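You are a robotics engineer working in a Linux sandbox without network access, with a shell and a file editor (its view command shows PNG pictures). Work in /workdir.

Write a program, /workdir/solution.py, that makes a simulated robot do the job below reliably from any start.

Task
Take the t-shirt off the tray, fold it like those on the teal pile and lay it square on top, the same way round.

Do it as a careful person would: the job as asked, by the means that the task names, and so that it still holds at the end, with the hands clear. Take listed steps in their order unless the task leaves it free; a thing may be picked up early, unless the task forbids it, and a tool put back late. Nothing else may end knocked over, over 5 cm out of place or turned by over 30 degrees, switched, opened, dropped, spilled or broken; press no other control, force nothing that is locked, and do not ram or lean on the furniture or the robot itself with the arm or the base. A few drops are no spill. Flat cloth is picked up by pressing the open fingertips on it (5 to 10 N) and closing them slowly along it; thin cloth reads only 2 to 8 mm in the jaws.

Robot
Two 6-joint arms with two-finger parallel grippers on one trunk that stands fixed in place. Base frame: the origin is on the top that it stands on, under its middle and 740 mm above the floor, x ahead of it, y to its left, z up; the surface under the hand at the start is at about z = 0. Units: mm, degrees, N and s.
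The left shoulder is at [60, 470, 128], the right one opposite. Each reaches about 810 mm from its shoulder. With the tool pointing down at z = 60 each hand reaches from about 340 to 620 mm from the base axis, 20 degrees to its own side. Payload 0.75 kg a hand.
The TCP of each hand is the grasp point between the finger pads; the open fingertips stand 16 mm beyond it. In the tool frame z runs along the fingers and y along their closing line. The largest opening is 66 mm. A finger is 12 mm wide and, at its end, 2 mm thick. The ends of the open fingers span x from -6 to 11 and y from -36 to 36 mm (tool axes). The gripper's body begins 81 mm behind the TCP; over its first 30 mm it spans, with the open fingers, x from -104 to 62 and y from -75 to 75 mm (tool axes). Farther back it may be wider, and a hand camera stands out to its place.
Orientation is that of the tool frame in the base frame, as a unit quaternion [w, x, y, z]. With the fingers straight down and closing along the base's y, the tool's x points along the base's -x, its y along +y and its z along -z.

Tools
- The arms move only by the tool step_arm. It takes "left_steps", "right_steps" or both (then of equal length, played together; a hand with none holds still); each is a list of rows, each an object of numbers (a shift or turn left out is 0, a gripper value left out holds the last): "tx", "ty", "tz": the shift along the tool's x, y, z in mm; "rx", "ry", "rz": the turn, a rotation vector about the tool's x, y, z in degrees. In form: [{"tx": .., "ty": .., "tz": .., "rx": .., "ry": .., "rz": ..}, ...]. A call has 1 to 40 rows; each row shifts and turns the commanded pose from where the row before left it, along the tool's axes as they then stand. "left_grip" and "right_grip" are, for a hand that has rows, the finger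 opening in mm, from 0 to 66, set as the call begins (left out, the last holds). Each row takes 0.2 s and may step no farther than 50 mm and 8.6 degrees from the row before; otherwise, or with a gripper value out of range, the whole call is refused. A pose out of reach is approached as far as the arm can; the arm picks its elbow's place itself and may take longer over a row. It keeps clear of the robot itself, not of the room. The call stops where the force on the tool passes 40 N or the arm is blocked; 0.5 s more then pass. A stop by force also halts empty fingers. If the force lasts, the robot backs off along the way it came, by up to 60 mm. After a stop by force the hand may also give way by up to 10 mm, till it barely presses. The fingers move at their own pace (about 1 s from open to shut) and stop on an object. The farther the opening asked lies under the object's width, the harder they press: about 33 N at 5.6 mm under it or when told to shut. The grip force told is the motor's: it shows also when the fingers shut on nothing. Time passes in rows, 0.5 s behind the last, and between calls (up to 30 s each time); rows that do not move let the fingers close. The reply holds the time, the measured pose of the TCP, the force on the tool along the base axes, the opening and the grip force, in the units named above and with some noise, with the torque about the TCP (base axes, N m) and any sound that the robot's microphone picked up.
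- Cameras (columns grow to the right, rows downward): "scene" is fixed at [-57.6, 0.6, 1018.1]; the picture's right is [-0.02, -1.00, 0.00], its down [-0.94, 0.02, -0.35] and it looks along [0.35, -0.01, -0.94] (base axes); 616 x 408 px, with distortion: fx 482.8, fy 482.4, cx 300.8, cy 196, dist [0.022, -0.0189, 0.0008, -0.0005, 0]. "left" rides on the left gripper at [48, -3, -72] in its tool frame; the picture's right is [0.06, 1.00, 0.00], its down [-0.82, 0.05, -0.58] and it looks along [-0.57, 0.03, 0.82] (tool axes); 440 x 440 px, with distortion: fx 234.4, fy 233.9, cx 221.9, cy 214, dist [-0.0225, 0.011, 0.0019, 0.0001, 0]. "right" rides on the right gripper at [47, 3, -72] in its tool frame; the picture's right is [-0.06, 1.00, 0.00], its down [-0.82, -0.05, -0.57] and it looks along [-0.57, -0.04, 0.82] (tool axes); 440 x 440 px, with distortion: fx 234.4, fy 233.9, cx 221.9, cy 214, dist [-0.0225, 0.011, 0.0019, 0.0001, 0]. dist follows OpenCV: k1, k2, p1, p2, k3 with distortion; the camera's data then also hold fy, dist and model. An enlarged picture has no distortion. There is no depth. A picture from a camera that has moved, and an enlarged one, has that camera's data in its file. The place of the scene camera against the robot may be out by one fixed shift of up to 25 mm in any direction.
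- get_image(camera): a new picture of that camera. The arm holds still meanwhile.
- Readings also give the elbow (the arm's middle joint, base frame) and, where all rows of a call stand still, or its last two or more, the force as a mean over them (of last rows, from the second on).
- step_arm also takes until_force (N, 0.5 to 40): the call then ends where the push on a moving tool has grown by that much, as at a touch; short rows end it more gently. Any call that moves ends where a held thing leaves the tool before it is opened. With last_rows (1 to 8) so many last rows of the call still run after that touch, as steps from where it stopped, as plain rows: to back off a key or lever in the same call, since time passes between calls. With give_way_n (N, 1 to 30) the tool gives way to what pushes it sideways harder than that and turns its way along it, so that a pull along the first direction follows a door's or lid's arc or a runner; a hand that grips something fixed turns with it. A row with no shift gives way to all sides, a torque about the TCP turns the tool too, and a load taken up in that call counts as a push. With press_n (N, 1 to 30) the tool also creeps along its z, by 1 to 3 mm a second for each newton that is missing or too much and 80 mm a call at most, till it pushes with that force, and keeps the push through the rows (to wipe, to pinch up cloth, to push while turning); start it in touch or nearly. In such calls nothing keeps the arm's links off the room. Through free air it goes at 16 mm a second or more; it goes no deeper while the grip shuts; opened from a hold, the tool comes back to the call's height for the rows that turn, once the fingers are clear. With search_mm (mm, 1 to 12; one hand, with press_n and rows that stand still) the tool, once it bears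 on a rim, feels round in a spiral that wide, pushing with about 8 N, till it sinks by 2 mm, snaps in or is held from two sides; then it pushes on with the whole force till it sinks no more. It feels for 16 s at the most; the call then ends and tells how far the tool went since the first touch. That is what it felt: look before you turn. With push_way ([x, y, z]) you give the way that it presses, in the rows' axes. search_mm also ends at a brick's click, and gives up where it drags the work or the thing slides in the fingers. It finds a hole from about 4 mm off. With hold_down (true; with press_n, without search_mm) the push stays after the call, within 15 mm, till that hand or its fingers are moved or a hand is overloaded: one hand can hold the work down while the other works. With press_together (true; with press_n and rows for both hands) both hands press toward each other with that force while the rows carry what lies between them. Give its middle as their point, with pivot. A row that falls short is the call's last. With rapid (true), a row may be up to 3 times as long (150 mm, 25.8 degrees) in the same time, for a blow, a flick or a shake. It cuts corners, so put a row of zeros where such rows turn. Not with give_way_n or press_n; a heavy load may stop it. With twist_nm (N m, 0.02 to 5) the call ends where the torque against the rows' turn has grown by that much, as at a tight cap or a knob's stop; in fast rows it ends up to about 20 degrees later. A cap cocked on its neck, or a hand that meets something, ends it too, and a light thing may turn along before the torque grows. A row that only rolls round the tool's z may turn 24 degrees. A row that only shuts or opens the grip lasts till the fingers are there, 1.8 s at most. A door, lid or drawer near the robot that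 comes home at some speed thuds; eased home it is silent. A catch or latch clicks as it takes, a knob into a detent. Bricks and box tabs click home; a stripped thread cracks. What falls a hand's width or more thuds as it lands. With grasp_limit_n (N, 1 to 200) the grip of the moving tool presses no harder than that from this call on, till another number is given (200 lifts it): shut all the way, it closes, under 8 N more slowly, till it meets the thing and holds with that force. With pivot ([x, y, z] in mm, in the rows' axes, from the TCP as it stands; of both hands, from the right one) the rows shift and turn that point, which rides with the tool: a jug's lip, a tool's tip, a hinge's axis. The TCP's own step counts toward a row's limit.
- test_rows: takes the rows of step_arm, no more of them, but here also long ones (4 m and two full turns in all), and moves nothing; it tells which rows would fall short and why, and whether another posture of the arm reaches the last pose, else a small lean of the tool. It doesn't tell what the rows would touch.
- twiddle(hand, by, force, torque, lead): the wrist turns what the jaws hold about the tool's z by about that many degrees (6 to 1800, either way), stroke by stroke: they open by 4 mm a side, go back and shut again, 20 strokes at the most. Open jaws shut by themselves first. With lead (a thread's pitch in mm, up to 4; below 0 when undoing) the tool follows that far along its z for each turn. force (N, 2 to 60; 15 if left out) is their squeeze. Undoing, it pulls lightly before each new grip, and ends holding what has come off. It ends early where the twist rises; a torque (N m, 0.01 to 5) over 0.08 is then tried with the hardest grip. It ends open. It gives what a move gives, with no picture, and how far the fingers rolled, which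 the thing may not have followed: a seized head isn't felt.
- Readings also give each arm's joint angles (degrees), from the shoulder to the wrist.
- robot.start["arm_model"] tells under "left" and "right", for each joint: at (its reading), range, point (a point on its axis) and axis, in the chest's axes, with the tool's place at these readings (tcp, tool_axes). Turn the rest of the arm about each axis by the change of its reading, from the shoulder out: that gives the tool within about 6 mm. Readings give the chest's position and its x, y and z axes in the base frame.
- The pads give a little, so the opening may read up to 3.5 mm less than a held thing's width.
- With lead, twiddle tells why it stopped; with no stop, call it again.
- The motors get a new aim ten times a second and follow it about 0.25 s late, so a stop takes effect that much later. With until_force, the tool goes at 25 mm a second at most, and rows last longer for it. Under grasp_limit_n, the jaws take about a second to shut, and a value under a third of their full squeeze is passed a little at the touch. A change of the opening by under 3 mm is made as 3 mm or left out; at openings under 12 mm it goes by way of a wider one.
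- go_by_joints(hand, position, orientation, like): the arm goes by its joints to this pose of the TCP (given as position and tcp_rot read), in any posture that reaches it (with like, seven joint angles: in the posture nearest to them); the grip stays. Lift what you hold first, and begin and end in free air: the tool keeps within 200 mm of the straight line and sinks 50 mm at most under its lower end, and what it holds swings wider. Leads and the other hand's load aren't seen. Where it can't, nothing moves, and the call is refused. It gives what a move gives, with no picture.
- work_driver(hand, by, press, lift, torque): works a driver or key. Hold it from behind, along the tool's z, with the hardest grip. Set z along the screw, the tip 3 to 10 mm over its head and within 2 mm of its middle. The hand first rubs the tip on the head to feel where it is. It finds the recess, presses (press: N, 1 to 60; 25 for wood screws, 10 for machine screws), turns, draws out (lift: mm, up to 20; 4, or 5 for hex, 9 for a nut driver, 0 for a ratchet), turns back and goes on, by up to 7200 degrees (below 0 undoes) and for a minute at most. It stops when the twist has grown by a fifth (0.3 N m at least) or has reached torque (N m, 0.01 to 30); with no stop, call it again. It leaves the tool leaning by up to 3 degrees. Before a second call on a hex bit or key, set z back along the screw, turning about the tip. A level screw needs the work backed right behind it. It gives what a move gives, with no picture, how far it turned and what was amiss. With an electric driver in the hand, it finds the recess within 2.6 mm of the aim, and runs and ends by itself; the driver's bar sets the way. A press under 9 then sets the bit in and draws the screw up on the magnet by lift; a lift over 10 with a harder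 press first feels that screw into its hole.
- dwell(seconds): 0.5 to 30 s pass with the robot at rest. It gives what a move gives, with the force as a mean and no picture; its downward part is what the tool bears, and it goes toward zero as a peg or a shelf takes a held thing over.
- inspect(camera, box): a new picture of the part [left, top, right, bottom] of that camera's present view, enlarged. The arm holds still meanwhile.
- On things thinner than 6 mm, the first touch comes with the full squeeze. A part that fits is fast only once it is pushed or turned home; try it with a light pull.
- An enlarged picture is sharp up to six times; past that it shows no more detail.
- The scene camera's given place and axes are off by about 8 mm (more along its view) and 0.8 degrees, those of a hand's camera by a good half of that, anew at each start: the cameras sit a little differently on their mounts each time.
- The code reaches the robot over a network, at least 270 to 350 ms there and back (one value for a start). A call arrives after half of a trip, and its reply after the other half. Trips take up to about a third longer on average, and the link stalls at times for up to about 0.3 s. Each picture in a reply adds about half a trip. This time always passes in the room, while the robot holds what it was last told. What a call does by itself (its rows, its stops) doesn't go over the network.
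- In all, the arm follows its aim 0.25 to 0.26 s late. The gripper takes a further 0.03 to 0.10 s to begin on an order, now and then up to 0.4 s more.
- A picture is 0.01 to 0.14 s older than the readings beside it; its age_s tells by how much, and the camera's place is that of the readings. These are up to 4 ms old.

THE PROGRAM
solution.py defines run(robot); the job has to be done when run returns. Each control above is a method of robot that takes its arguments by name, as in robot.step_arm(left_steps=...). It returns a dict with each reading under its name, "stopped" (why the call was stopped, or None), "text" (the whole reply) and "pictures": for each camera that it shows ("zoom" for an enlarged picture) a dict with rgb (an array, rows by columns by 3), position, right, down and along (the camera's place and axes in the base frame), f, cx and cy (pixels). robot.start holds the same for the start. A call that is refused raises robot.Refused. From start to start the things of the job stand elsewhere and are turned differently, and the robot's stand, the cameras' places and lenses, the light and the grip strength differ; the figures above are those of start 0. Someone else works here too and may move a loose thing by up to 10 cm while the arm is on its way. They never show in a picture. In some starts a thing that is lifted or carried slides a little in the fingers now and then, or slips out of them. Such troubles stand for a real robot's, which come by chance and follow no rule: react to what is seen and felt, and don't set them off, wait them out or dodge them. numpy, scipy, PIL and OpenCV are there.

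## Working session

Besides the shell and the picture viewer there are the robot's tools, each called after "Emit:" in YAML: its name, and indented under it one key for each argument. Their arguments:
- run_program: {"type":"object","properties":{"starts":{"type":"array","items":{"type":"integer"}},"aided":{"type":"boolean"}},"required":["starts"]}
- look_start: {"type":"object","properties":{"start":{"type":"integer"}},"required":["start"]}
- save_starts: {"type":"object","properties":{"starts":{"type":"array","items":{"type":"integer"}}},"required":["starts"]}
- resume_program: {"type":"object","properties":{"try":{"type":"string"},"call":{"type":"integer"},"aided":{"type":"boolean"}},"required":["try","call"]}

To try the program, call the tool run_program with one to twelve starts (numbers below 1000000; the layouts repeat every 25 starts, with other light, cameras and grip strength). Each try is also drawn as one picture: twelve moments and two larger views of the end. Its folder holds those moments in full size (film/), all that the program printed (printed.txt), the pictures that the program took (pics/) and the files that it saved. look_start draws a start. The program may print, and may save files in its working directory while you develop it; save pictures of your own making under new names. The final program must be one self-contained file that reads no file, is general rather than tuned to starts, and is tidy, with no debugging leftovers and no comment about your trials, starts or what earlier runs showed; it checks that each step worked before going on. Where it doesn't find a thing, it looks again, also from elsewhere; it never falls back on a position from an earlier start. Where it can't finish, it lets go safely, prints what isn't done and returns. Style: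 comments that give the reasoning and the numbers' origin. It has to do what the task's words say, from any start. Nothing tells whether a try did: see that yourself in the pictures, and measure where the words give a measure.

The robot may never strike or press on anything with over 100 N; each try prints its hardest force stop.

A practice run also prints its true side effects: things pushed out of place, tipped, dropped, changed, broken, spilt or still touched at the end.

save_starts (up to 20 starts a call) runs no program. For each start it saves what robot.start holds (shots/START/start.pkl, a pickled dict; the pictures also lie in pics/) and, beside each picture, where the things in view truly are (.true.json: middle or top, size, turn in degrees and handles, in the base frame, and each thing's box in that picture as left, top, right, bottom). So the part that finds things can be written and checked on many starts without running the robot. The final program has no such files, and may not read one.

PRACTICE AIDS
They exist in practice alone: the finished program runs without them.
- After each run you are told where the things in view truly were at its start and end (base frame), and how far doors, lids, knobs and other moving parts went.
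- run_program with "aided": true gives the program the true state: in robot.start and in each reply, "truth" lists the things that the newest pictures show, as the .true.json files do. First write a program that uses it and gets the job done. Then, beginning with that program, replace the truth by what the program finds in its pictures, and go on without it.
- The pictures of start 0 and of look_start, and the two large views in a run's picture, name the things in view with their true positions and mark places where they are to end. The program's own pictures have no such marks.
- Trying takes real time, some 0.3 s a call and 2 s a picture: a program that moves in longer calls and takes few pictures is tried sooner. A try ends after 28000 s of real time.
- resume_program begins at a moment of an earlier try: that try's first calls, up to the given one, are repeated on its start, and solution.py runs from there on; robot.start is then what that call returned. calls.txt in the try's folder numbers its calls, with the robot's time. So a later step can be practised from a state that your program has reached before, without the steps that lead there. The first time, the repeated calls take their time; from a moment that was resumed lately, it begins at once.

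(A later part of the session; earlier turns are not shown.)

Emit:
run_program:
  starts: [0,1,3,7,9,13,15,18,21,22,24,28]
  aided: true

```text
start 0: the program ran to its end; ended at 381 s after 139 calls; force stops 0; side effects: none; picture: runs/024_start0/film.png
truly, at the start (base frame, mm): teal t-shirt middle [270.0, -184.0, 32.0], its own corners (two of the hem, then the upper outer ends) [[349.0, -265.0, 6.0], [291.0, -127.0, 5.0], [286.0, -146.0, 24.0], [277.0, -273.0, 5.0]], the middle of its top edge [213.0, -143.0, 9.0], 21% lying open; folded teal t-shirt middle [321.0, 583.0, 31.0], turned 91.0 degrees; folded teal t-shirt middle [313.0, 578.0, 10.0], turned 89.0 degrees; laundry tray middle [268.0, -184.0, 11.0], turned 71.0 degrees
truly, at the end (base frame, mm): teal t-shirt middle [333.0, -48.0, 4.0], its own corners (two of the hem, then the upper outer ends) [[83.0, -212.0, 2.0], [98.0, 122.0, 10.0], [474.0, 127.0, 4.0], [427.0, -319.0, 8.0]], the middle of its top edge [529.0, -60.0, -9.0], 90% lying open; folded teal t-shirt middle [321.0, 583.0, 31.0], turned 91.0 degrees; folded teal t-shirt middle [313.0, 578.0, 10.0], turned 89.0 degrees; laundry tray middle [353.0, -484.0, 11.0], turned 88.0 degrees

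start 1: the program ran to its end; ended at 269 s after 107 calls; force stops 0; side effects: none; picture: runs/024_start1/film.png
truly, at the start (base frame, mm): teal t-shirt middle [311.0, -200.0, 32.0], its own corners (two of the hem, then the upper outer ends) [[416.0, -242.0, 6.0], [308.0, -139.0, 5.0], [311.0, -158.0, 24.0], [353.0, -278.0, 5.0]], the middle of its top edge [242.0, -184.0, 9.0], 21% lying open; folded teal t-shirt middle [321.0, 583.0, 31.0], turned 91.0 degrees; folded teal t-shirt middle [313.0, 578.0, 10.0], turned 89.0 degrees; laundry tray middle [309.0, -200.0, 11.0], turned 95.0 degrees
truly, at the end (base frame, mm): teal t-shirt middle [331.0, -57.0, 4.0], its own corners (two of the hem, then the upper outer ends) [[81.0, -224.0, 12.0], [104.0, 107.0, 2.0], [479.0, 171.0, 9.0], [465.0, -263.0, 1.0]], the middle of its top edge [530.0, -67.0, -5.0], 85% lying open; folded teal t-shirt middle [321.0, 583.0, 31.0], turned 91.0 degrees; folded teal t-shirt middle [313.0, 578.0, 10.0], turned 89.0 degrees; laundry tray middle [369.0, -489.0, 11.0], turned 84.0 degrees

start 3: the program ran to its end; ended at 308 s after 110 calls; force stops 0; side effects: none; picture: runs/024_start3/film.png
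truly, at the start (base frame, mm): teal t-shirt middle [271.0, -178.0, 32.0], its own corners (two of the hem, then the upper outer ends) [[347.0, -262.0, 6.0], [294.0, -122.0, 5.0], [288.0, -141.0, 24.0], [274.0, -267.0, 5.0]], the middle of its top edge [215.0, -134.0, 9.0], 21% lying open; folded teal t-shirt middle [321.0, 583.0, 31.0], turned 91.0 degrees; folded teal t-shirt middle [313.0, 578.0, 10.0], turned 89.0 degrees; laundry tray middle [268.0, -178.0, 11.0], turned 69.0 degrees
truly, at the end (base frame, mm): teal t-shirt middle [384.0, 19.0, 5.0], its own corners (two of the hem, then the upper outer ends) [[142.0, -165.0, 2.0], [156.0, 186.0, 6.0], [495.0, 276.0, 13.0], [528.0, -212.0, -27.0]], the middle of its top edge [478.0, 30.0, 7.0], 79% lying open; folded teal t-shirt middle [321.0, 583.0, 31.0], turned 91.0 degrees; folded teal t-shirt middle [313.0, 578.0, 10.0], turned 89.0 degrees; laundry tray middle [356.0, -489.0, 11.0], turned 89.0 degrees

start 7: the program ran to its end; ended at 405 s after 145 calls; force stops 0; side effects: none; picture: runs/024_start7/film.png
truly, at the start (base frame, mm): teal t-shirt middle [265.0, -204.0, 32.0], its own corners (two of the hem, then the upper outer ends) [[339.0, -289.0, 6.0], [290.0, -148.0, 5.0], [284.0, -167.0, 24.0], [266.0, -293.0, 5.0]], the middle of its top edge [211.0, -158.0, 9.0], 21% lying open; folded teal t-shirt middle [321.0, 583.0, 31.0], turned 91.0 degrees; folded teal t-shirt middle [313.0, 578.0, 10.0], turned 89.0 degrees; laundry tray middle [263.0, -203.0, 11.0], turned 67.0 degrees
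truly, at the end (base frame, mm): teal t-shirt middle [365.0, 13.0, 5.0], its own corners (two of the hem, then the upper outer ends) [[534.0, 212.0, 7.0], [212.0, 243.0, 2.0], [133.0, -142.0, 8.0], [466.0, -93.0, 2.0]], the middle of its top edge [414.0, -191.0, 2.0], 77% lying open; folded teal t-shirt middle [321.0, 583.0, 31.0], turned 91.0 degrees; folded teal t-shirt middle [313.0, 578.0, 10.0], turned 89.0 degrees; laundry tray middle [367.0, -492.0, 11.0], turned 91.0 degrees

start 9: the program ran to its end; ended at 297 s after 113 calls; force stops 0; side effects: none; picture: runs/024_start9/film.png
truly, at the start (base frame, mm): teal t-shirt middle [264.0, -205.0, 32.0], its own corners (two of the hem, then the upper outer ends) [[371.0, -240.0, 6.0], [257.0, -145.0, 5.0], [261.0, -164.0, 24.0], [310.0, -281.0, 5.0]], the middle of its top edge [194.0, -194.0, 9.0], 21% lying open; folded teal t-shirt middle [321.0, 583.0, 31.0], turned 91.0 degrees; folded teal t-shirt middle [313.0, 578.0, 10.0], turned 89.0 degrees; laundry tray middle [262.0, -206.0, 11.0], turned 98.0 degrees
truly, at the end (base frame, mm): teal t-shirt middle [319.0, -30.0, 5.0], its own corners (two of the hem, then the upper outer ends) [[85.0, -218.0, 2.0], [88.0, 104.0, 7.0], [443.0, 184.0, 3.0], [455.0, -244.0, 1.0]], the middle of its top edge [514.0, -31.0, 8.0], 83% lying open; folded teal t-shirt middle [321.0, 583.0, 31.0], turned 91.0 degrees; folded teal t-shirt middle [313.0, 578.0, 10.0], turned 89.0 degrees; laundry tray middle [361.0, -486.0, 11.0], turned 88.0 degrees

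start 13: the program ran to its end; ended at 270 s after 106 calls; force stops 0; side effects: none; picture: runs/024_start13/film.png
truly, at the start (base frame, mm): teal t-shirt middle [297.0, -231.0, 32.0], its own corners (two of the hem, then the upper outer ends) [[406.0, -260.0, 6.0], [286.0, -172.0, 5.0], [291.0, -190.0, 24.0], [348.0, -304.0, 5.0]], the middle of its top edge [226.0, -225.0, 9.0], 21% lying open; folded teal t-shirt middle [321.0, 583.0, 31.0], turned 91.0 degrees; folded teal t-shirt middle [313.0, 578.0, 10.0], turned 89.0 degrees; laundry tray middle [295.0, -232.0, 11.0], turned 102.0 degrees
truly, at the end (base frame, mm): teal t-shirt middle [312.0, -49.0, 4.0], its own corners (two of the hem, then the upper outer ends) [[63.0, -210.0, 2.0], [91.0, 124.0, 10.0], [443.0, 160.0, 9.0], [444.0, -262.0, 1.0]], the middle of its top edge [505.0, -61.0, 2.0], 86% lying open; folded teal t-shirt middle [321.0, 583.0, 31.0], turned 91.0 degrees; folded teal t-shirt middle [313.0, 578.0, 10.0], turned 89.0 degrees; laundry tray middle [361.0, -488.0, 11.0], turned 88.0 degrees

start 15: the program ran to its end; ended at 273 s after 107 calls; force stops 0; side effects: none; picture: runs/024_start15/film.png
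truly, at the start (base frame, mm): teal t-shirt middle [272.0, -146.0, 32.0], its own corners (two of the hem, then the upper outer ends) [[367.0, -206.0, 6.0], [280.0, -86.0, 5.0], [279.0, -105.0, 24.0], [298.0, -231.0, 5.0]], the middle of its top edge [207.0, -118.0, 9.0], 21% lying open; folded teal t-shirt middle [321.0, 583.0, 31.0], turned 91.0 degrees; folded teal t-shirt middle [313.0, 578.0, 10.0], turned 89.0 degrees; laundry tray middle [270.0, -146.0, 11.0], turned 84.0 degrees
truly, at the end (base frame, mm): teal t-shirt middle [314.0, -52.0, 4.0], its own corners (two of the hem, then the upper outer ends) [[77.0, -220.0, 2.0], [91.0, 102.0, 15.0], [464.0, 169.0, 9.0], [448.0, -272.0, 3.0]], the middle of its top edge [507.0, -65.0, 2.0], 86% lying open; folded teal t-shirt middle [321.0, 583.0, 31.0], turned 91.0 degrees; folded teal t-shirt middle [313.0, 578.0, 10.0], turned 89.0 degrees; laundry tray middle [352.0, -489.0, 11.0], turned 91.0 degrees

start 18: the program ran to its end; ended at 435 s after 152 calls; force stops 0; side effects: none; picture: runs/024_start18/film.png
truly, at the start (base frame, mm): teal t-shirt middle [297.0, -144.0, 32.0], its own corners (two of the hem, then the upper outer ends) [[401.0, -189.0, 6.0], [295.0, -84.0, 5.0], [297.0, -103.0, 24.0], [337.0, -224.0, 5.0]], the middle of its top edge [228.0, -128.0, 9.0], 21% lying open; folded teal t-shirt middle [321.0, 583.0, 31.0], turned 91.0 degrees; folded teal t-shirt middle [313.0, 578.0, 10.0], turned 89.0 degrees; laundry tray middle [295.0, -145.0, 11.0], turned 93.0 degrees
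truly, at the end (base frame, mm): teal t-shirt middle [321.0, -51.0, 4.0], its own corners (two of the hem, then the upper outer ends) [[70.0, -220.0, 2.0], [72.0, 118.0, 10.0], [472.0, 154.0, 5.0], [466.0, -265.0, 7.0]], the middle of its top edge [536.0, -52.0, -6.0], 92% lying open; folded teal t-shirt middle [321.0, 583.0, 31.0], turned 91.0 degrees; folded teal t-shirt middle [313.0, 578.0, 10.0], turned 89.0 degrees; laundry tray middle [353.0, -488.0, 11.0], turned 94.0 degrees

start 21: the program ran to its end; ended at 445 s after 166 calls; force stops 0; side effects: none; picture: runs/024_start21/film.png
truly, at the start (base frame, mm): teal t-shirt middle [262.0, -160.0, 32.0], its own corners (two of the hem, then the upper outer ends) [[372.0, -182.0, 6.0], [247.0, -101.0, 5.0], [253.0, -119.0, 24.0], [316.0, -230.0, 5.0]], the middle of its top edge [190.0, -157.0, 9.0], 21% lying open; folded teal t-shirt middle [321.0, 583.0, 31.0], turned 91.0 degrees; folded teal t-shirt middle [313.0, 578.0, 10.0], turned 89.0 degrees; laundry tray middle [259.0, -161.0, 11.0], turned 105.0 degrees
truly, at the end (base frame, mm): teal t-shirt middle [308.0, 566.0, 54.0], its own corners (two of the hem, then the upper outer ends) [[228.0, 469.0, 42.0], [240.0, 625.0, 52.0], [236.0, 552.0, 58.0], [224.0, 552.0, 44.0]], the middle of its top edge [184.0, 568.0, 15.0], 29% lying open; folded teal t-shirt middle [307.0, 572.0, 10.0], turned 89.0 degrees; laundry tray middle [269.0, -168.0, 11.0], turned 101.0 degrees

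start 22: the program ran to its end; ended at 260 s after 106 calls; force stops 0; side effects: none; picture: runs/024_start22/film.png
truly, at the start (base frame, mm): teal t-shirt middle [306.0, -166.0, 32.0], its own corners (two of the hem, then the upper outer ends) [[411.0, -208.0, 6.0], [303.0, -106.0, 5.0], [306.0, -125.0, 24.0], [348.0, -245.0, 5.0]], the middle of its top edge [237.0, -151.0, 9.0], 21% lying open; folded teal t-shirt middle [321.0, 583.0, 31.0], turned 91.0 degrees; folded teal t-shirt middle [313.0, 578.0, 10.0], turned 89.0 degrees; laundry tray middle [304.0, -167.0, 11.0], turned 95.0 degrees
truly, at the end (base frame, mm): teal t-shirt middle [317.0, -40.0, 5.0], its own corners (two of the hem, then the upper outer ends) [[78.0, -197.0, 7.0], [81.0, 133.0, 11.0], [478.0, 153.0, 6.0], [437.0, -247.0, 4.0]], the middle of its top edge [509.0, -62.0, 2.0], 83% lying open; folded teal t-shirt middle [321.0, 583.0, 31.0], turned 91.0 degrees; folded teal t-shirt middle [313.0, 578.0, 10.0], turned 89.0 degrees; laundry tray middle [359.0, -483.0, 11.0], turned 92.0 degrees

start 24: the program ran to its end; ended at 314 s after 112 calls; force stops 0; side effects: none; picture: runs/024_start24/film.png
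truly, at the start (base frame, mm): teal t-shirt middle [275.0, -197.0, 32.0], its own corners (two of the hem, then the upper outer ends) [[371.0, -257.0, 6.0], [283.0, -137.0, 5.0], [282.0, -156.0, 24.0], [303.0, -282.0, 5.0]], the middle of its top edge [210.0, -170.0, 9.0], 21% lying open; folded teal t-shirt middle [321.0, 583.0, 31.0], turned 91.0 degrees; folded teal t-shirt middle [313.0, 578.0, 10.0], turned 89.0 degrees; laundry tray middle [273.0, -197.0, 11.0], turned 85.0 degrees
truly, at the end (base frame, mm): teal t-shirt middle [319.0, -50.0, 5.0], its own corners (two of the hem, then the upper outer ends) [[96.0, -227.0, 2.0], [88.0, 101.0, 2.0], [470.0, 151.0, 4.0], [460.0, -221.0, 5.0]], the middle of its top edge [532.0, -52.0, -4.0], 89% lying open; folded teal t-shirt middle [321.0, 583.0, 31.0], turned 91.0 degrees; folded teal t-shirt middle [313.0, 578.0, 10.0], turned 89.0 degrees; laundry tray middle [344.0, -487.0, 11.0], turned 93.0 degrees

start 28: the program ran to its end; ended at 297 s after 113 calls; force stops 0; side effects: none; picture: runs/024_start28/film.png
truly, at the start (base frame, mm): teal t-shirt middle [271.0, -178.0, 32.0], its own corners (two of the hem, then the upper outer ends) [[347.0, -262.0, 6.0], [294.0, -122.0, 5.0], [288.0, -141.0, 24.0], [274.0, -267.0, 5.0]], the middle of its top edge [215.0, -134.0, 9.0], 21% lying open; folded teal t-shirt middle [321.0, 583.0, 31.0], turned 91.0 degrees; folded teal t-shirt middle [313.0, 578.0, 10.0], turned 89.0 degrees; laundry tray middle [268.0, -178.0, 11.0], turned 69.0 degrees
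truly, at the end (base frame, mm): teal t-shirt middle [332.0, -38.0, 4.0], its own corners (two of the hem, then the upper outer ends) [[87.0, -215.0, 2.0], [83.0, 131.0, 9.0], [481.0, 141.0, 4.0], [477.0, -217.0, 7.0]], the middle of its top edge [526.0, -41.0, -6.0], 86% lying open; folded teal t-shirt middle [321.0, 583.0, 31.0], turned 91.0 degrees; folded teal t-shirt middle [313.0, 578.0, 10.0], turned 89.0 degrees; laundry tray middle [347.0, -486.0, 11.0], turned 88.0 degrees
```

```bash
cd /workdir; ls; wc -l dev/*.py solution.py; cat solution.py; cat dev/base.py
```

```text
dev
m0.png
m1.png
m2.png
montage.py
pics
runs
shots
solution.py
start0
v.png
v1.png
  328 dev/base.py
    4 dev/calposes.py
   29 dev/caltest.py
   14 dev/caltest2.py
   22 dev/col.py
  139 dev/core.py
   12 dev/crop.py
   45 dev/dbg.py
  412 dev/job.py
  295 dev/job_021.py
    8 dev/pv.py
   98 dev/shape.py
   17 dev/sheet.py
   11 dev/t1.py
   16 dev/t2.py
   12 dev/t3.py
   26 solution.py
 1488 total
import sys,traceback; sys.path.insert(0,'/workdir/dev')
import base,job,dbg
from job import *
dbg.hook(base,job)
def run(robot):
    try: go(robot)
    except Exception: dbg.note(traceback.format_exc()[-400:])
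def go(robot):
    k=[0,1,3,7,9,13,15,18,21,22,24,28].index(dbg.start_no())
    V.update(hem=[(20,20,40),(15,20,36)][k%2],lean=[0,25][k//2%2],sweep=k//4!=1,scoop=[(35,46,8),(25,46,6),(0,44,-10)][k%3],held=24,tries=5,taut=k%4 in (0,3))
    j=Job(robot); dbg.note(V); j.calibrate(); j.park(grip={h:50 for h in HANDS})
    j.home=j.pile=j.survey_pile(); j.park(['left'])
    j.relay(25)
    j.tray=j.find_tray()
    j.slide_tray(j.tray,Frame([365,j.tray.origin[1]-40],0),TRAY_ASIDE); j.park(['right']); dbg.save(j,'tray')
    view,mask,shirt=j.flatten(); j.shirt=shirt; dbg.save(j,'flat')
    for h in HANDS:
        j.fold_side(h,view,mask,shirt); view=j.look(); mask=j.cloth(view); dbg.show('side',view)
    dbg.save(j,'sides')
    j.halve(view,mask,shirt); pk=j.packet(); dbg.save(j,'half')
    j.push_pile(np.array([310,pk[0].box[:,1].max()+22+PILE_WIDTH/2])); j.park(['left']); j.locate_pile(); dbg.note([(t['centre'],t['yaw']) for t in j.truth if 'folded' in t['name']]); dbg.save(j,'pile')
    j.place(*pk)
    dbg.show('placed',j.look((130,500),(10,380),z=60)); dbg.note([t for t in j.truth if t['name']=='teal t-shirt']); dbg.save(j,'placed')
    j.move({'left':([j.pile.origin[0],j.pile.origin[1]+170,135],tool(-90,45))},grip={'left':66}); cv2.imwrite('dbg/999_profile.png',j.call('get_image',camera='left')['pictures']['left']['rgb'][::-1,::-1,::-1][170:]); j.park(['left'])
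    j.push_pile(j.home.origin); j.survey_pile(60); j.park(['left']); dbg.save(j,'back')
    j.slide_tray(TRAY_ASIDE,Frame([365,j.tray.origin[1]-40],0),j.tray); j.park(['right']); j.find_tray()
import cv2
import numpy as np
from scipy import ndimage
from scipy.optimize import least_squares
from scipy.spatial.transform import Rotation

HANDS = ("left", "right")
SIDE = {"left": 1.0, "right": -1.0}
OTHER = {"left": "right", "right": "left"}
UP = np.array([0.0, 0.0, 1.0])
SHOULDER = {"left": np.array([60.0, 470.0, 128.0]), "right": np.array([60.0, -470.0, 128.0])}
UPPER_ARM, FOREARM, WRIST_TO_TCP = 306.0, 300.0, 200.0
TIP = np.array([2.5, 0.0, 16.0])


def note(*what):
    pass


def show(name, view, *marks, **more):
    pass


class Trouble(Exception):
    """A step did not work; the caller lets go, looks again and retries."""


def unit(v):
    v = np.asarray(v, float)
    return v / max(np.linalg.norm(v), 1e-9)


def dist(a, b):
    return float(np.linalg.norm(np.asarray(a, float) - b))


def heading(v):
    return float(np.degrees(np.arctan2(v[1], v[0])))


def way(angle):
    return np.array([np.cos(np.radians(angle)), np.sin(np.radians(angle))])


def wrap(angle, period=360.0):
    return (angle + period / 2) % period - period / 2


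def at(xy, z):
    return np.array([xy[0], xy[1], z], float)


def turn(vector):
    return Rotation.from_rotvec(vector).as_matrix()


def tool(yaw, tilt=0.0, forward=0.0):
    rot = turn(UP * np.radians(yaw)) @ turn([0, -np.radians(tilt), 0]) @ np.diag([-1.0, 1.0, -1.0])
    return turn([0, -np.radians(forward), 0]) @ rot


def bearing(hand, point):
    return heading(np.asarray(point, float)[:2] - SHOULDER[hand][:2])


def posture(hand, tcp, rot):
    wrist = tcp - WRIST_TO_TCP * rot[:, 2]
    span = wrist - SHOULDER[hand]
    stretch = np.linalg.norm(span)
    out = unit(span * [1, 1, 0])
    d = min(stretch, UPPER_ARM + FOREARM - 0.1)
    rise = np.arctan2(span[2], span @ out) + np.arccos((UPPER_ARM**2 + d * d - FOREARM**2) / (2 * UPPER_ARM * d))
    elbow = SHOULDER[hand] + UPPER_ARM * (np.cos(rise) * out + np.sin(rise) * UP)
    fore, across = unit(wrist - elbow), np.cross(UP, out)
    axes = [(SHOULDER[hand], UP), (SHOULDER[hand], across), (elbow, across),
            (wrist, fore), (wrist, unit(np.cross(fore, rot[:, 2]))), (wrist, rot[:, 2])]
    return stretch, np.degrees(np.arccos(np.clip(fore @ rot[:, 2], -1, 1))), axes


def offset_pose(hand, tcp, rot, offsets):
    axes = posture(hand, tcp, rot)[2]
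    shift = sum(o * np.cross(axis, tcp - point) for o, (point, axis) in zip(offsets, axes))
    return tcp + shift, turn(sum(o * axis for o, (_, axis) in zip(offsets, axes))) @ rot


def reaches(hand, tip, rot):
    stretch, bend, _ = posture(hand, tip - rot @ TIP, rot)
    return stretch < 588 and bend < 118


def leaned(hand, tip, rot):
    if reaches(hand, tip, rot):
        return rot
    axis = -np.cross(UP, unit((tip - SHOULDER[hand]) * [1, 1, 0]))
    for lean in np.arange(2.0, 100.0, 2.0):
        if reaches(hand, tip, turn(axis * np.radians(lean)) @ rot):
            lean = next(a for a in np.arange(lean - 1.75, lean + 0.1, 0.25)
                        if reaches(hand, tip, turn(axis * np.radians(a)) @ rot))
            return turn(axis * np.radians(lean)) @ rot
    raise Trouble(f"the {hand} hand can't reach {np.round(tip)}")


def pinch_pose(hand, xy, yaw, least_tilt=0.0, hover=70.0):
    """Level fingertips, closing across yaw (or as near to that as the reach allows)."""
    out = bearing(hand, xy)
    off = wrap(yaw - out, 180)
    for share in np.linspace(1, 0, 11):
        for tilt in np.arange(least_tilt, 43, 3.0):
            rot = tool(out + off * share, tilt)
            if reaches(hand, at(xy, hover), rot):
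                return rot
    return None


def project(cam, points):
    p = np.asarray(points, float) - cam["position"]
    depth = np.maximum(p @ cam["along"], 1.0)
    x, y = p @ cam["right"] / depth, p @ cam["down"] / depth
    if "dist" in cam:
        k1, k2, p1, p2, k3 = cam["dist"]
        r2 = np.minimum(x * x + y * y, 4.0)
        g = 1 + k1 * r2 + k2 * r2**2 + k3 * r2**3
        x, y = x * g + 2 * p1 * x * y + p2 * (r2 + 2 * x * x), y * g + p1 * (r2 + 2 * y * y) + 2 * p2 * x * y
    return np.stack([cam["f"] * x + cam["cx"], cam.get("fy", cam["f"]) * y + cam["cy"]], -1)


def shifted(cam, error):
    rot = turn(error[3:6])
    return dict(cam, position=cam["position"] + error[:3], **{k: rot @ cam[k] for k in ("right", "down", "along")})


def fingertip_pixel(cam, tcp, rot):
    image = cv2.GaussianBlur(cam["rgb"], (0, 0), 1.0).astype(float)
    high, low = image.max(2), image.min(2)
    dark = (high < 0.5 * np.percentile(high, 75)) & (high - low < 0.38 * high + 3)
    dark = largest(ndimage.binary_opening(dark, np.ones((3, 3))))
    if dark.sum() < 500:
        return None
    pixels = np.argwhere(dark)[:, ::-1].astype(float)
    along = pixels @ unit(project(cam, tcp + 16 * rot[:, 2]) - project(cam, tcp - 20 * rot[:, 2]))
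    return pixels[along > along.max() - 2].mean(0)


def largest(mask):
    labels, count = ndimage.label(mask)
    if count == 0:
        return mask
    return labels == 1 + np.argmax(np.bincount(labels.ravel())[1:])


class View:
    """Pictures redrawn from straight above on a level plane, one pixel a millimetre."""

    def __init__(self, cams, z, xs, ys, white):
        self.x0, self.y0 = xs[1], ys[1]
        self.x, self.y = np.meshgrid(np.arange(xs[1], xs[0], -1.0), np.arange(ys[1], ys[0], -1.0), indexing="ij")
        grid = np.stack([self.x, self.y, np.full_like(self.x, z)], -1)
        self.rgb = np.zeros(grid.shape, np.float32)
        self.seen = np.zeros(self.x.shape, bool)
        for cam in cams:
            uv = project(cam, grid).astype(np.float32)
            rows, cols = cam["rgb"].shape[:2]
            new = (uv[..., 0] > 1) & (uv[..., 0] < cols - 2) & (uv[..., 1] > 1) & (uv[..., 1] < rows - 2) & ~self.seen
            self.rgb[new] = cv2.remap(cam["rgb"], uv[..., 0], uv[..., 1], cv2.INTER_LINEAR)[new] / white
            self.seen |= new
        self.classify()

    def classify(self):
        self.soft = cv2.GaussianBlur(self.rgb, (0, 0), 1.2) + 0.01
        r, g, b = np.moveaxis(self.soft, 2, 0)
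        self.teal = (g > 1.25 * r) & (b > 1.15 * r) & self.seen

    def xy(self, pixels):
        pixels = np.asarray(pixels, float)
        return np.stack([self.x0 - pixels[..., 1], self.y0 - pixels[..., 0]], -1)

    def px(self, xy):
        xy = np.asarray(xy, float)
        return np.stack([self.y0 - xy[..., 1], self.x0 - xy[..., 0]], -1)

    def points(self, mask):
        return np.stack([self.x[mask], self.y[mask]], -1)

    def outline(self, mask):
        found = cv2.findContours(mask.astype(np.uint8), cv2.RETR_EXTERNAL, cv2.CHAIN_APPROX_NONE)[0]
        return self.xy(max(found, key=len)[:, 0])


class Rig:
    def __init__(self, robot):
        self.robot = robot
        self.now = robot.start
        self.scene = robot.start["pictures"]["scene"]
        self.scene_error = np.zeros(6)
        self.offsets = {h: np.zeros(6) for h in HANDS}
        self.white = np.ones(3)
        self.aim, self.goal = {}, {}
        for hand in HANDS:
            self.adopt(hand)

    def call(self, name, **arguments):
        reply = getattr(self.robot, name)(**arguments)
        if "left_position" in reply:
            self.now = reply
        return reply

    def read(self, hand):
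        w, x, y, z = self.now[hand + "_tcp_rot"]
        return np.array(self.now[hand + "_position"], float), Rotation.from_quat([x, y, z, w]).as_matrix()

    def where(self, hand):
        tcp, rot = offset_pose(hand, *self.read(hand), self.offsets[hand])
        return tcp + rot @ TIP, rot

    def adopt(self, hand):
        self.aim[hand], self.goal[hand] = self.read(hand), self.where(hand)

    def tip(self, hand):
        return self.goal[hand][0].copy()

    def gap(self, hand):
        return self.now[hand + "_finger_gap"]

    def plan(self, legs, step):
        hands = [h for h in HANDS if any(h in leg for leg in legs)]
        last, paths = dict(self.goal), {h: [] for h in hands}
        for leg in legs:
            ends = {}
            for h in hands:
                tip, rot = leg.get(h, last[h])
                ends[h] = np.array(tip, float), last[h][1] if rot is None else rot

            def poses(share):
                found = {}
                for h in hands:
                    (p, rot), (q, end) = last[h], ends[h]
                    tip = p + (q - p) * share
                    rot = leaned(h, tip, rot @ turn(Rotation.from_matrix(rot.T @ end).as_rotvec() * share))
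                    found[h] = offset_pose(h, tip - rot @ TIP, rot, -self.offsets[h])
                return found

            def cost(a, b):
                return max(max(dist(a[h][0], b[h][0]) / leg.get("step", step),
                               Rotation.from_matrix(a[h][1].T @ b[h][1]).magnitude() / np.radians(7.5)) for h in hands)

            shares = np.linspace(0, 1, 21)
            samples = [poses(s) for s in shares]
            spent = np.cumsum([0] + [cost(a, b) + 1e-6 for a, b in zip(samples, samples[1:])])
            count = max(leg.get("rows", 1), int(np.ceil(spent[-1] - 1e-3)))
            for share in np.interp(np.linspace(0, spent[-1], count + 1)[1:], spent, shares):
                for h, pose in poses(share).items():
                    paths[h].append(pose)
            last.update(ends)
        return paths, last

    def move(self, *legs, grip=None, step=45.0, **options):
        legs = ({h: self.goal[h] for h in grip or ()} | legs[0],) + legs[1:] if legs else ({h: self.goal[h] for h in grip},)
        paths, ends = self.plan(legs, step)
        rows = {h: [] for h in paths}
        aim = dict(self.aim)
        for poses in zip(*paths.values()):
            parts = max(int(np.ceil(max(dist(aim[h][0], p) / 49.5, Rotation.from_matrix(aim[h][1].T @ r).magnitude()
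                                        / np.radians(8.5), 0.1))) for h, (p, r) in zip(paths, poses))
            for h, (p, r) in zip(paths, poses):
                here, rot = aim[h]
                spin = Rotation.from_matrix(rot.T @ r).as_rotvec() / parts
                for _ in range(parts):
                    values = np.r_[rot.T @ (p - here) / parts, np.degrees(spin)]
                    rows[h].append(dict(zip(("tx", "ty", "tz", "rx", "ry", "rz"), map(float, values))))
                    rot = rot @ turn(spin)
                aim[h] = p, r
        for first in range(0, len(next(iter(rows.values()))), 40):
            reply = self.call("step_arm", **{h + "_steps": r[first:first + 40] for h, r in rows.items()},
                              **{h + "_grip": float(g) for h, g in (grip or {}).items()}, **options)
            if reply["stopped"] or "out of reach" in reply["text"]:
                for h in paths:
                    self.adopt(h)
                raise Trouble(reply["stopped"] or "an arm fell short of its way")
        self.aim, self.goal = aim, ends

    def zoom(self, points):
        uv = project(shifted(self.scene, self.scene_error), points)
        size = self.scene["rgb"].shape[1::-1]
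        low, high = np.clip(uv.min(0), 0, size), np.clip(uv.max(0), 0, size)
        if (high - low).min() < 20:
            return None
        return self.call("inspect", camera="scene", box=[int(v) for v in (*low, *high)])["pictures"]["zoom"]

    def hand_picture(self, hand):
        cam = self.call("get_image", camera=hand)["pictures"][hand]
        tcp, rot = self.read(hand)
        clear = int(project(cam, tcp + rot @ TIP)[1]) - 14
        true_tcp, true_rot = offset_pose(hand, tcp, rot, self.offsets[hand])
        fix = true_rot @ rot.T
        return dict(cam, rgb=cam["rgb"][:clear], position=true_tcp + fix @ (cam["position"] - tcp),
                    **{k: fix @ cam[k] for k in ("right", "down", "along")})

    def look(self, xs=(-20, 640), ys=(-400, 470), z=4.0, tiles=1):
        cams = []
        for y0, y1 in zip(np.linspace(*ys, tiles + 1), np.linspace(*ys, tiles + 1)[1:]):
            cams.append(self.zoom([[x, y, z] for x in xs for y in (y0, y1)]))
        return View([shifted(c, self.scene_error) for c in cams if c], z, xs, ys, self.white)

    def calibrate(self):
        seen = []
        for x, y, z, tilt, yaw in ((400, 300, 40, 45, 90), (330, 150, 40, 45, 100), (230, 180, 40, 45, 110), (430, 120, 90, 70, 90),
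                                   (440, 300, 100, 70, 90), (330, 250, 200, 70, 90)):
            self.move({h: ([x, SIDE[h] * y, z if h == "left" else max(z, 150)], tool(-SIDE[h] * yaw, tilt)) for h in HANDS},
                      {"rows": 1}, grip={h: 0 for h in HANDS})
            for h in HANDS:
                tcp, rot = self.read(h)
                tip = tcp + rot @ TIP
                cam = self.zoom([tip + [a, b, 0] for a in (-60, 60) for b in (-60, 60)])
                pixel = fingertip_pixel(cam, tcp, rot) if cam else None
                if pixel is not None:
                    lever = np.array([np.cross(axis, tip - point) for point, axis in posture(h, tcp, rot)[2]]).T
                    seen.append((HANDS.index(h), cam, tip, lever, pixel))

        def misses(e):
            return np.array([(project(shifted(cam, e), tip + lever @ e[6 + 6 * i:12 + 6 * i]) - pixel)
                             * dist(tip, cam["position"]) / cam["f"] for i, cam, tip, lever, pixel in seen])

        spread = np.r_[[15.0] * 3, np.radians([0.6] * 3 + [0.5, 0.5, 0.5, 2, 2, 2] * 2)]
        fit = least_squares(lambda e: np.r_[misses(e).ravel(), e / spread], np.zeros(18), x_scale=spread, loss="soft_l1", f_scale=2.0)
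        self.scene_error, self.offsets = fit.x[:6], {"left": fit.x[6:12], "right": fit.x[12:]}
        note("calibration", np.hypot(*misses(fit.x).T).round(1))
        for h in HANDS:
            self.goal[h] = self.where(h)
```

```bash
cd /workdir; cat dev/shape.py; cat dev/dbg.py; cat dev/sheet.py dev/crop.py dev/ev.sh
```

```text
from base import *
from scipy.spatial import cKDTree

LENGTH, HALF = 503.0, 175.0
HALF_OUTLINE = [(13, 0, "collar"), (11, 30, "collar"), (0, 58, "collar"), (14, 77, "shoulder"), (53, 175, "sleeve"), (112, 268, "sleeve"),
                (215, 207, "sleeve"), (206, 180, "waist"), (LENGTH - 130, 176, "hip"), (LENGTH, 174, "hem"), (LENGTH, 0, None)]


def pattern():
    rows = []
    for (u0, v0, name), (u1, v1, _) in zip(HALF_OUTLINE, HALF_OUTLINE[1:]):
        a, b = np.array([u0, v0]), np.array([u1, v1])
        count = round(dist(a, b) / 8)
        du, dv = unit(b - a)
        for share in (np.arange(count) + 0.5) / count:
            for side in (1, -1):
                rows.append(((a + (b - a) * share) * [1, side], np.array([-dv, du * side]), name, side))
    return [np.array(column) for column in zip(*rows)]


POINTS, NORMALS, PARTS, SIDES = pattern()


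class Frame:
    def __init__(self, origin, angle):
        self.origin, self.angle = np.asarray(origin, float), angle
        self.axes = np.array([way(angle), way(angle + 90)])

    def xy(self, *uv):
        return self.origin + np.asarray(uv if len(uv) == 2 else uv[0], float) @ self.axes

    def uv(self, xy):
        return (np.asarray(xy, float) - self.origin) @ self.axes.T


def stray(uv, margin):
    """Share of an outline that lies beside or beyond the hem end of the pattern."""
    u, v = uv[..., 0], np.abs(uv[..., 1])
    return np.mean((u > LENGTH + margin) | (u > LENGTH - 150) & (v > HALF + margin), -1)


class Outline:
    def __init__(self, view, mask):
        raw = view.outline(mask)
        self.points = ndimage.gaussian_filter1d(raw, 2, axis=0, mode="wrap")
        tangent = ndimage.gaussian_filter1d(raw, 4, axis=0, order=1, mode="wrap")
        normals = tangent[:, ::-1] * [1, -1] / np.maximum(np.linalg.norm(tangent, axis=1, keepdims=True), 1e-6)
        self.normals = normals * np.sign(np.sum(normals * (raw - raw.mean(0))))
        self.tree = cKDTree(self.points)

    def agreement(self, points, normals, width):
        gaps, nearest = self.tree.query(points, distance_upper_bound=3 * width)
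        nearest = np.minimum(nearest, len(self.points) - 1)
        facing = np.sum(normals * self.normals[nearest], -1)
        return np.exp(-0.5 * (gaps / width) ** 2) * np.clip((facing - 0.8) / 0.15, 0, 1), nearest

    def fit(self, parts, width=7.0):
        chosen = np.isin(PARTS, parts)
        points, normals = POINTS[chosen], NORMALS[chosen]
        z, n = points @ [1, 1j], normals @ [1, 1j]
        anchors = np.linspace(0, len(z) - 1, 14).astype(int)
        spin = (self.normals[::4] @ [1, 1j])[:, None] / n[anchors]
        shift = ((self.points[::4] @ [1, 1j])[:, None] - spin * z[anchors]).ravel()
        spin = spin.ravel()

        def plane(c):
            return np.stack([c.real, c.imag], -1)

        some = slice(None, None, 3)
        scores = self.agreement(plane(spin[:, None] * z[some] + shift[:, None]), plane(spin[:, None] * n[some]), 1.5 * width)[0].mean(1)
        scores -= 3 * stray(plane(((self.points[::12] @ [1, 1j]) - shift[:, None]) / spin[:, None]), 25)
        best = None
        for k in np.argsort(-scores)[:40]:
            frame = Frame(plane(shift[k]), np.degrees(np.angle(spin[k])))
            for w in width * np.array([2, 2, 1.5, 1.5, 1, 1, 1]):
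                placed = frame.xy(points)
                weight, nearest = self.agreement(placed, normals @ frame.axes, w)
                across, arm = self.normals[nearest], placed - placed.mean(0)
                rows = np.c_[across, (arm[:, 0] * across[:, 1] - arm[:, 1] * across[:, 0]) / 100]
                miss = np.sum((self.points[nearest] - placed) * across, 1)
                step = np.linalg.solve(rows.T @ (rows * weight[:, None]) + 0.2 * np.eye(3), rows.T @ (miss * weight))
                centre = placed.mean(0)
                frame = Frame(centre + step[:2] + turn(UP * step[2] / 100)[:2, :2] @ (frame.origin - centre),
                              frame.angle + np.degrees(step[2] / 100))
            frame.match = self.agreement(frame.xy(POINTS), NORMALS @ frame.axes, width)[0]
            frame.stray = stray(frame.uv(self.points), 15)
            frame.score = frame.match[chosen].mean() - 3 * frame.stray
            if best is None or frame.score > best.score:
                best = frame
        return best


def matched(frame, part, side=None):
    return frame.match[(PARTS == part) & ((SIDES == side) | (side is None))].mean()


TOP, BOTTOM = ("collar", "shoulder"), ("hip", "hem")
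WHOLE = TOP + BOTTOM + ("waist", "sleeve")
"""development hooks: logging, drawings, checkpoints"""
import os,time,pickle,glob,numpy as np,cv2
T0=time.time(); CUR=[None]
np.set_printoptions(precision=1,suppress=True,linewidth=200)
def start_no(): return int(os.getcwd().split('start')[-1].split('_')[0])
def note(*a):
    r=CUR[0]
    with open('log.txt','a') as f: print(f"[{r.n} {r.now['clock']:.0f}s {time.time()-T0:.0f}r]" if r else '',*a,file=f)
def show(name,view,*marks,lines=(),mask=None):
    os.makedirs('dbg',exist_ok=True); r=CUR[0]; stem=f'dbg/{r.n:03d}_{name}'
    im=view.rgb*(110/max(np.median(view.rgb[view.seen]),1e-3)); im=np.clip(im,0,255).astype(np.uint8).copy()
    pickle.dump(dict(rgb=np.clip(view.rgb*(1 if view.rgb.max()>20 else 100),0,255).astype(np.uint8),x0=view.x0,y0=view.y0,truth=r.truth,tips={h:r.tip(h) for h in r.goal},scale=1 if view.rgb.max()>20 else 100),open(stem+'.pkl','wb'))
    P=lambda p:tuple(int(v) for v in view.px(np.asarray(p,float)[:2]))
    for a in range(-100,700,100):
        for b in range(-600,900,100): cv2.drawMarker(im,P([a,b]),(255,255,255) if b else (0,0,0),0,6)
    if mask is not None: cv2.drawContours(im,cv2.findContours(mask.astype(np.uint8),cv2.RETR_EXTERNAL,1)[0],-1,(255,0,255),1)
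    for l in lines: cv2.polylines(im,[np.int32(view.px(np.asarray(l)[:,:2]).round())],True,(255,255,0),1)
    for m in marks: cv2.circle(im,P(m),7,(255,0,0),2)
    for t in r.truth or []:
        if t['name']=='teal t-shirt':
            for s,p in zip('HHSSN',t['own_corners']+[t['neck']]):
                if p[2]<70: cv2.putText(im,s,(P(p)[0]-6,P(p)[1]+6),0,.6,(255,255,255),2)
    cv2.imwrite(stem+'.png',im[:,:,::-1])
def hook(*mods):
    for m in mods: m.note=note; m.show=show
    Rig=mods[0].Rig; old=Rig.call; init=Rig.__init__
    def __init__(s,robot):
        s.n=0; s.truth=robot.start.get('truth'); CUR[0]=s; init(s,robot)
    def call(s,name,**k):
        r=old(s,name,**k); s.n+=1
        if r.get('truth'): s.truth=r['truth']
        if name=='step_arm':
            x=[l for l in r['text'].split('\n') if not l.startswith(('left_','right_','chest','clock')) and 'joints allow' not in l]
            note('  ',*[f"{h[0]} {s.where(h)[0]} F{np.array(r[h+'_contact_force'])} g{r[h+'_finger_gap']}/{r[h+'_finger_force']:.0f}" for h in ('left','right') if h+'_steps' in k],*x)
        return r
    Rig.__init__=__init__; Rig.call=call
def save(s,name):
    d={k:v for k,v in s.__dict__.items() if k!='robot'}; pickle.dump(d,open(f'st_{s.n}.pkl','wb')); note('CK',name,'call',s.n,truth(s))
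def restore(cls,robot,path):
    s=cls.__new__(cls); s.__dict__.update(pickle.load(open(path,'rb'))); s.robot=robot; CUR[0]=s
    if 'left_position' in robot.start: s.now=robot.start
    return s
def truth(s):
    t=[t for t in s.truth or [] if t['name']=='teal t-shirt']
    return str({k:t[0].get(k) for k in ('own_corners','neck','lies_open','top_z')}).replace('.0','') if t else ''
import sys,glob,cv2,numpy as np,os
pat=sys.argv[2] if len(sys.argv)>2 else '*'
H=int(sys.argv[3]) if len(sys.argv)>3 else 400
fs=[]
for r in sys.argv[1].split(','):
  for run in sorted(glob.glob(f'/workdir/runs/{r}*' if '_' not in r else f'/workdir/runs/{r}')):
    fs+=sorted(set(f for p in pat.split(',') for f in glob.glob(f'{run}/{p}.png' if '/' in p else f'{run}/pics/{p}.png')))
fs=[f for f in fs if not os.path.basename(f).startswith('000_')]
rows=[];cur=[];w=0
for f in fs:
    im=cv2.imread(f); im=cv2.resize(im,(int(im.shape[1]*H/im.shape[0]),H),interpolation=cv2.INTER_AREA)
    im=cv2.convertScaleAbs(im,alpha=min(1.6,135/np.percentile(im,70)))
    cv2.putText(im,f.split('start')[1].split('/')[0]+':'+os.path.basename(f)[:-4],(4,16),0,.55,(0,255,255),2)
    if w+im.shape[1]>1850: rows.append(cur);cur=[];w=0
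    cur.append(im);w+=im.shape[1]
rows.append(cur); rows=[np.hstack(r) for r in rows]; W=max(r.shape[1] for r in rows)
cv2.imwrite('/workdir/v.png',np.vstack([np.pad(r,((0,0),(0,W-r.shape[1]),(0,0))) for r in rows]))
import sys,glob,cv2,numpy as np,os,pickle
# crop.py runs patterns height x0 x1 y0 y1
H=int(sys.argv[3]); x0,x1,y0,y1=map(int,sys.argv[4:8]); ims=[]
for r in sys.argv[1].split(','):
  for run in sorted(glob.glob(f'/workdir/runs/{r}*' if '_' not in r else f'/workdir/runs/{r}')):
    for f in sorted(set(f for p in sys.argv[2].split(',') for f in glob.glob(f'{run}/dbg/{p}.png'))):
        d=pickle.load(open(f[:-3]+'pkl','rb')); im=cv2.imread(f)
        im=cv2.warpAffine(im,np.float32([[1,0,y1-d['y0']],[0,1,x1-d['x0']]]),(y1-y0,x1-x0))
        im=cv2.resize(im,(int(im.shape[1]*H/im.shape[0]),H),interpolation=cv2.INTER_AREA); im=cv2.convertScaleAbs(im,alpha=1.45)
        cv2.putText(im,f.split('start')[1].split('/')[0]+':'+os.path.basename(f)[:-4],(2,14),0,.5,(0,0,255),2); ims.append(im)
n=max(1,min(len(ims),1850//ims[0].shape[1])); ims+=[ims[0]*0]*(-len(ims)%n)
cv2.imwrite('/workdir/v.png',np.vstack([np.hstack(ims[i:i+n]) for i in range(0,len(ims),n)]))
# ev.sh run pattern
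for d in $(ls -d runs/$1_start* | sort -V); do echo -n "== ${d##*start}: "; grep -E "$2" $d/log.txt | grep -v 'raise' | sed 's/{.own.*//; s/ [0-9]*s [0-9]*r\]/]/g; s/\(\.[0-9]\)[0-9]*/\1/g; s/ call [0-9]* //; s/np.float64//g' | cut -c1-${3:-90} | tr '\n' '|'; echo; done
```

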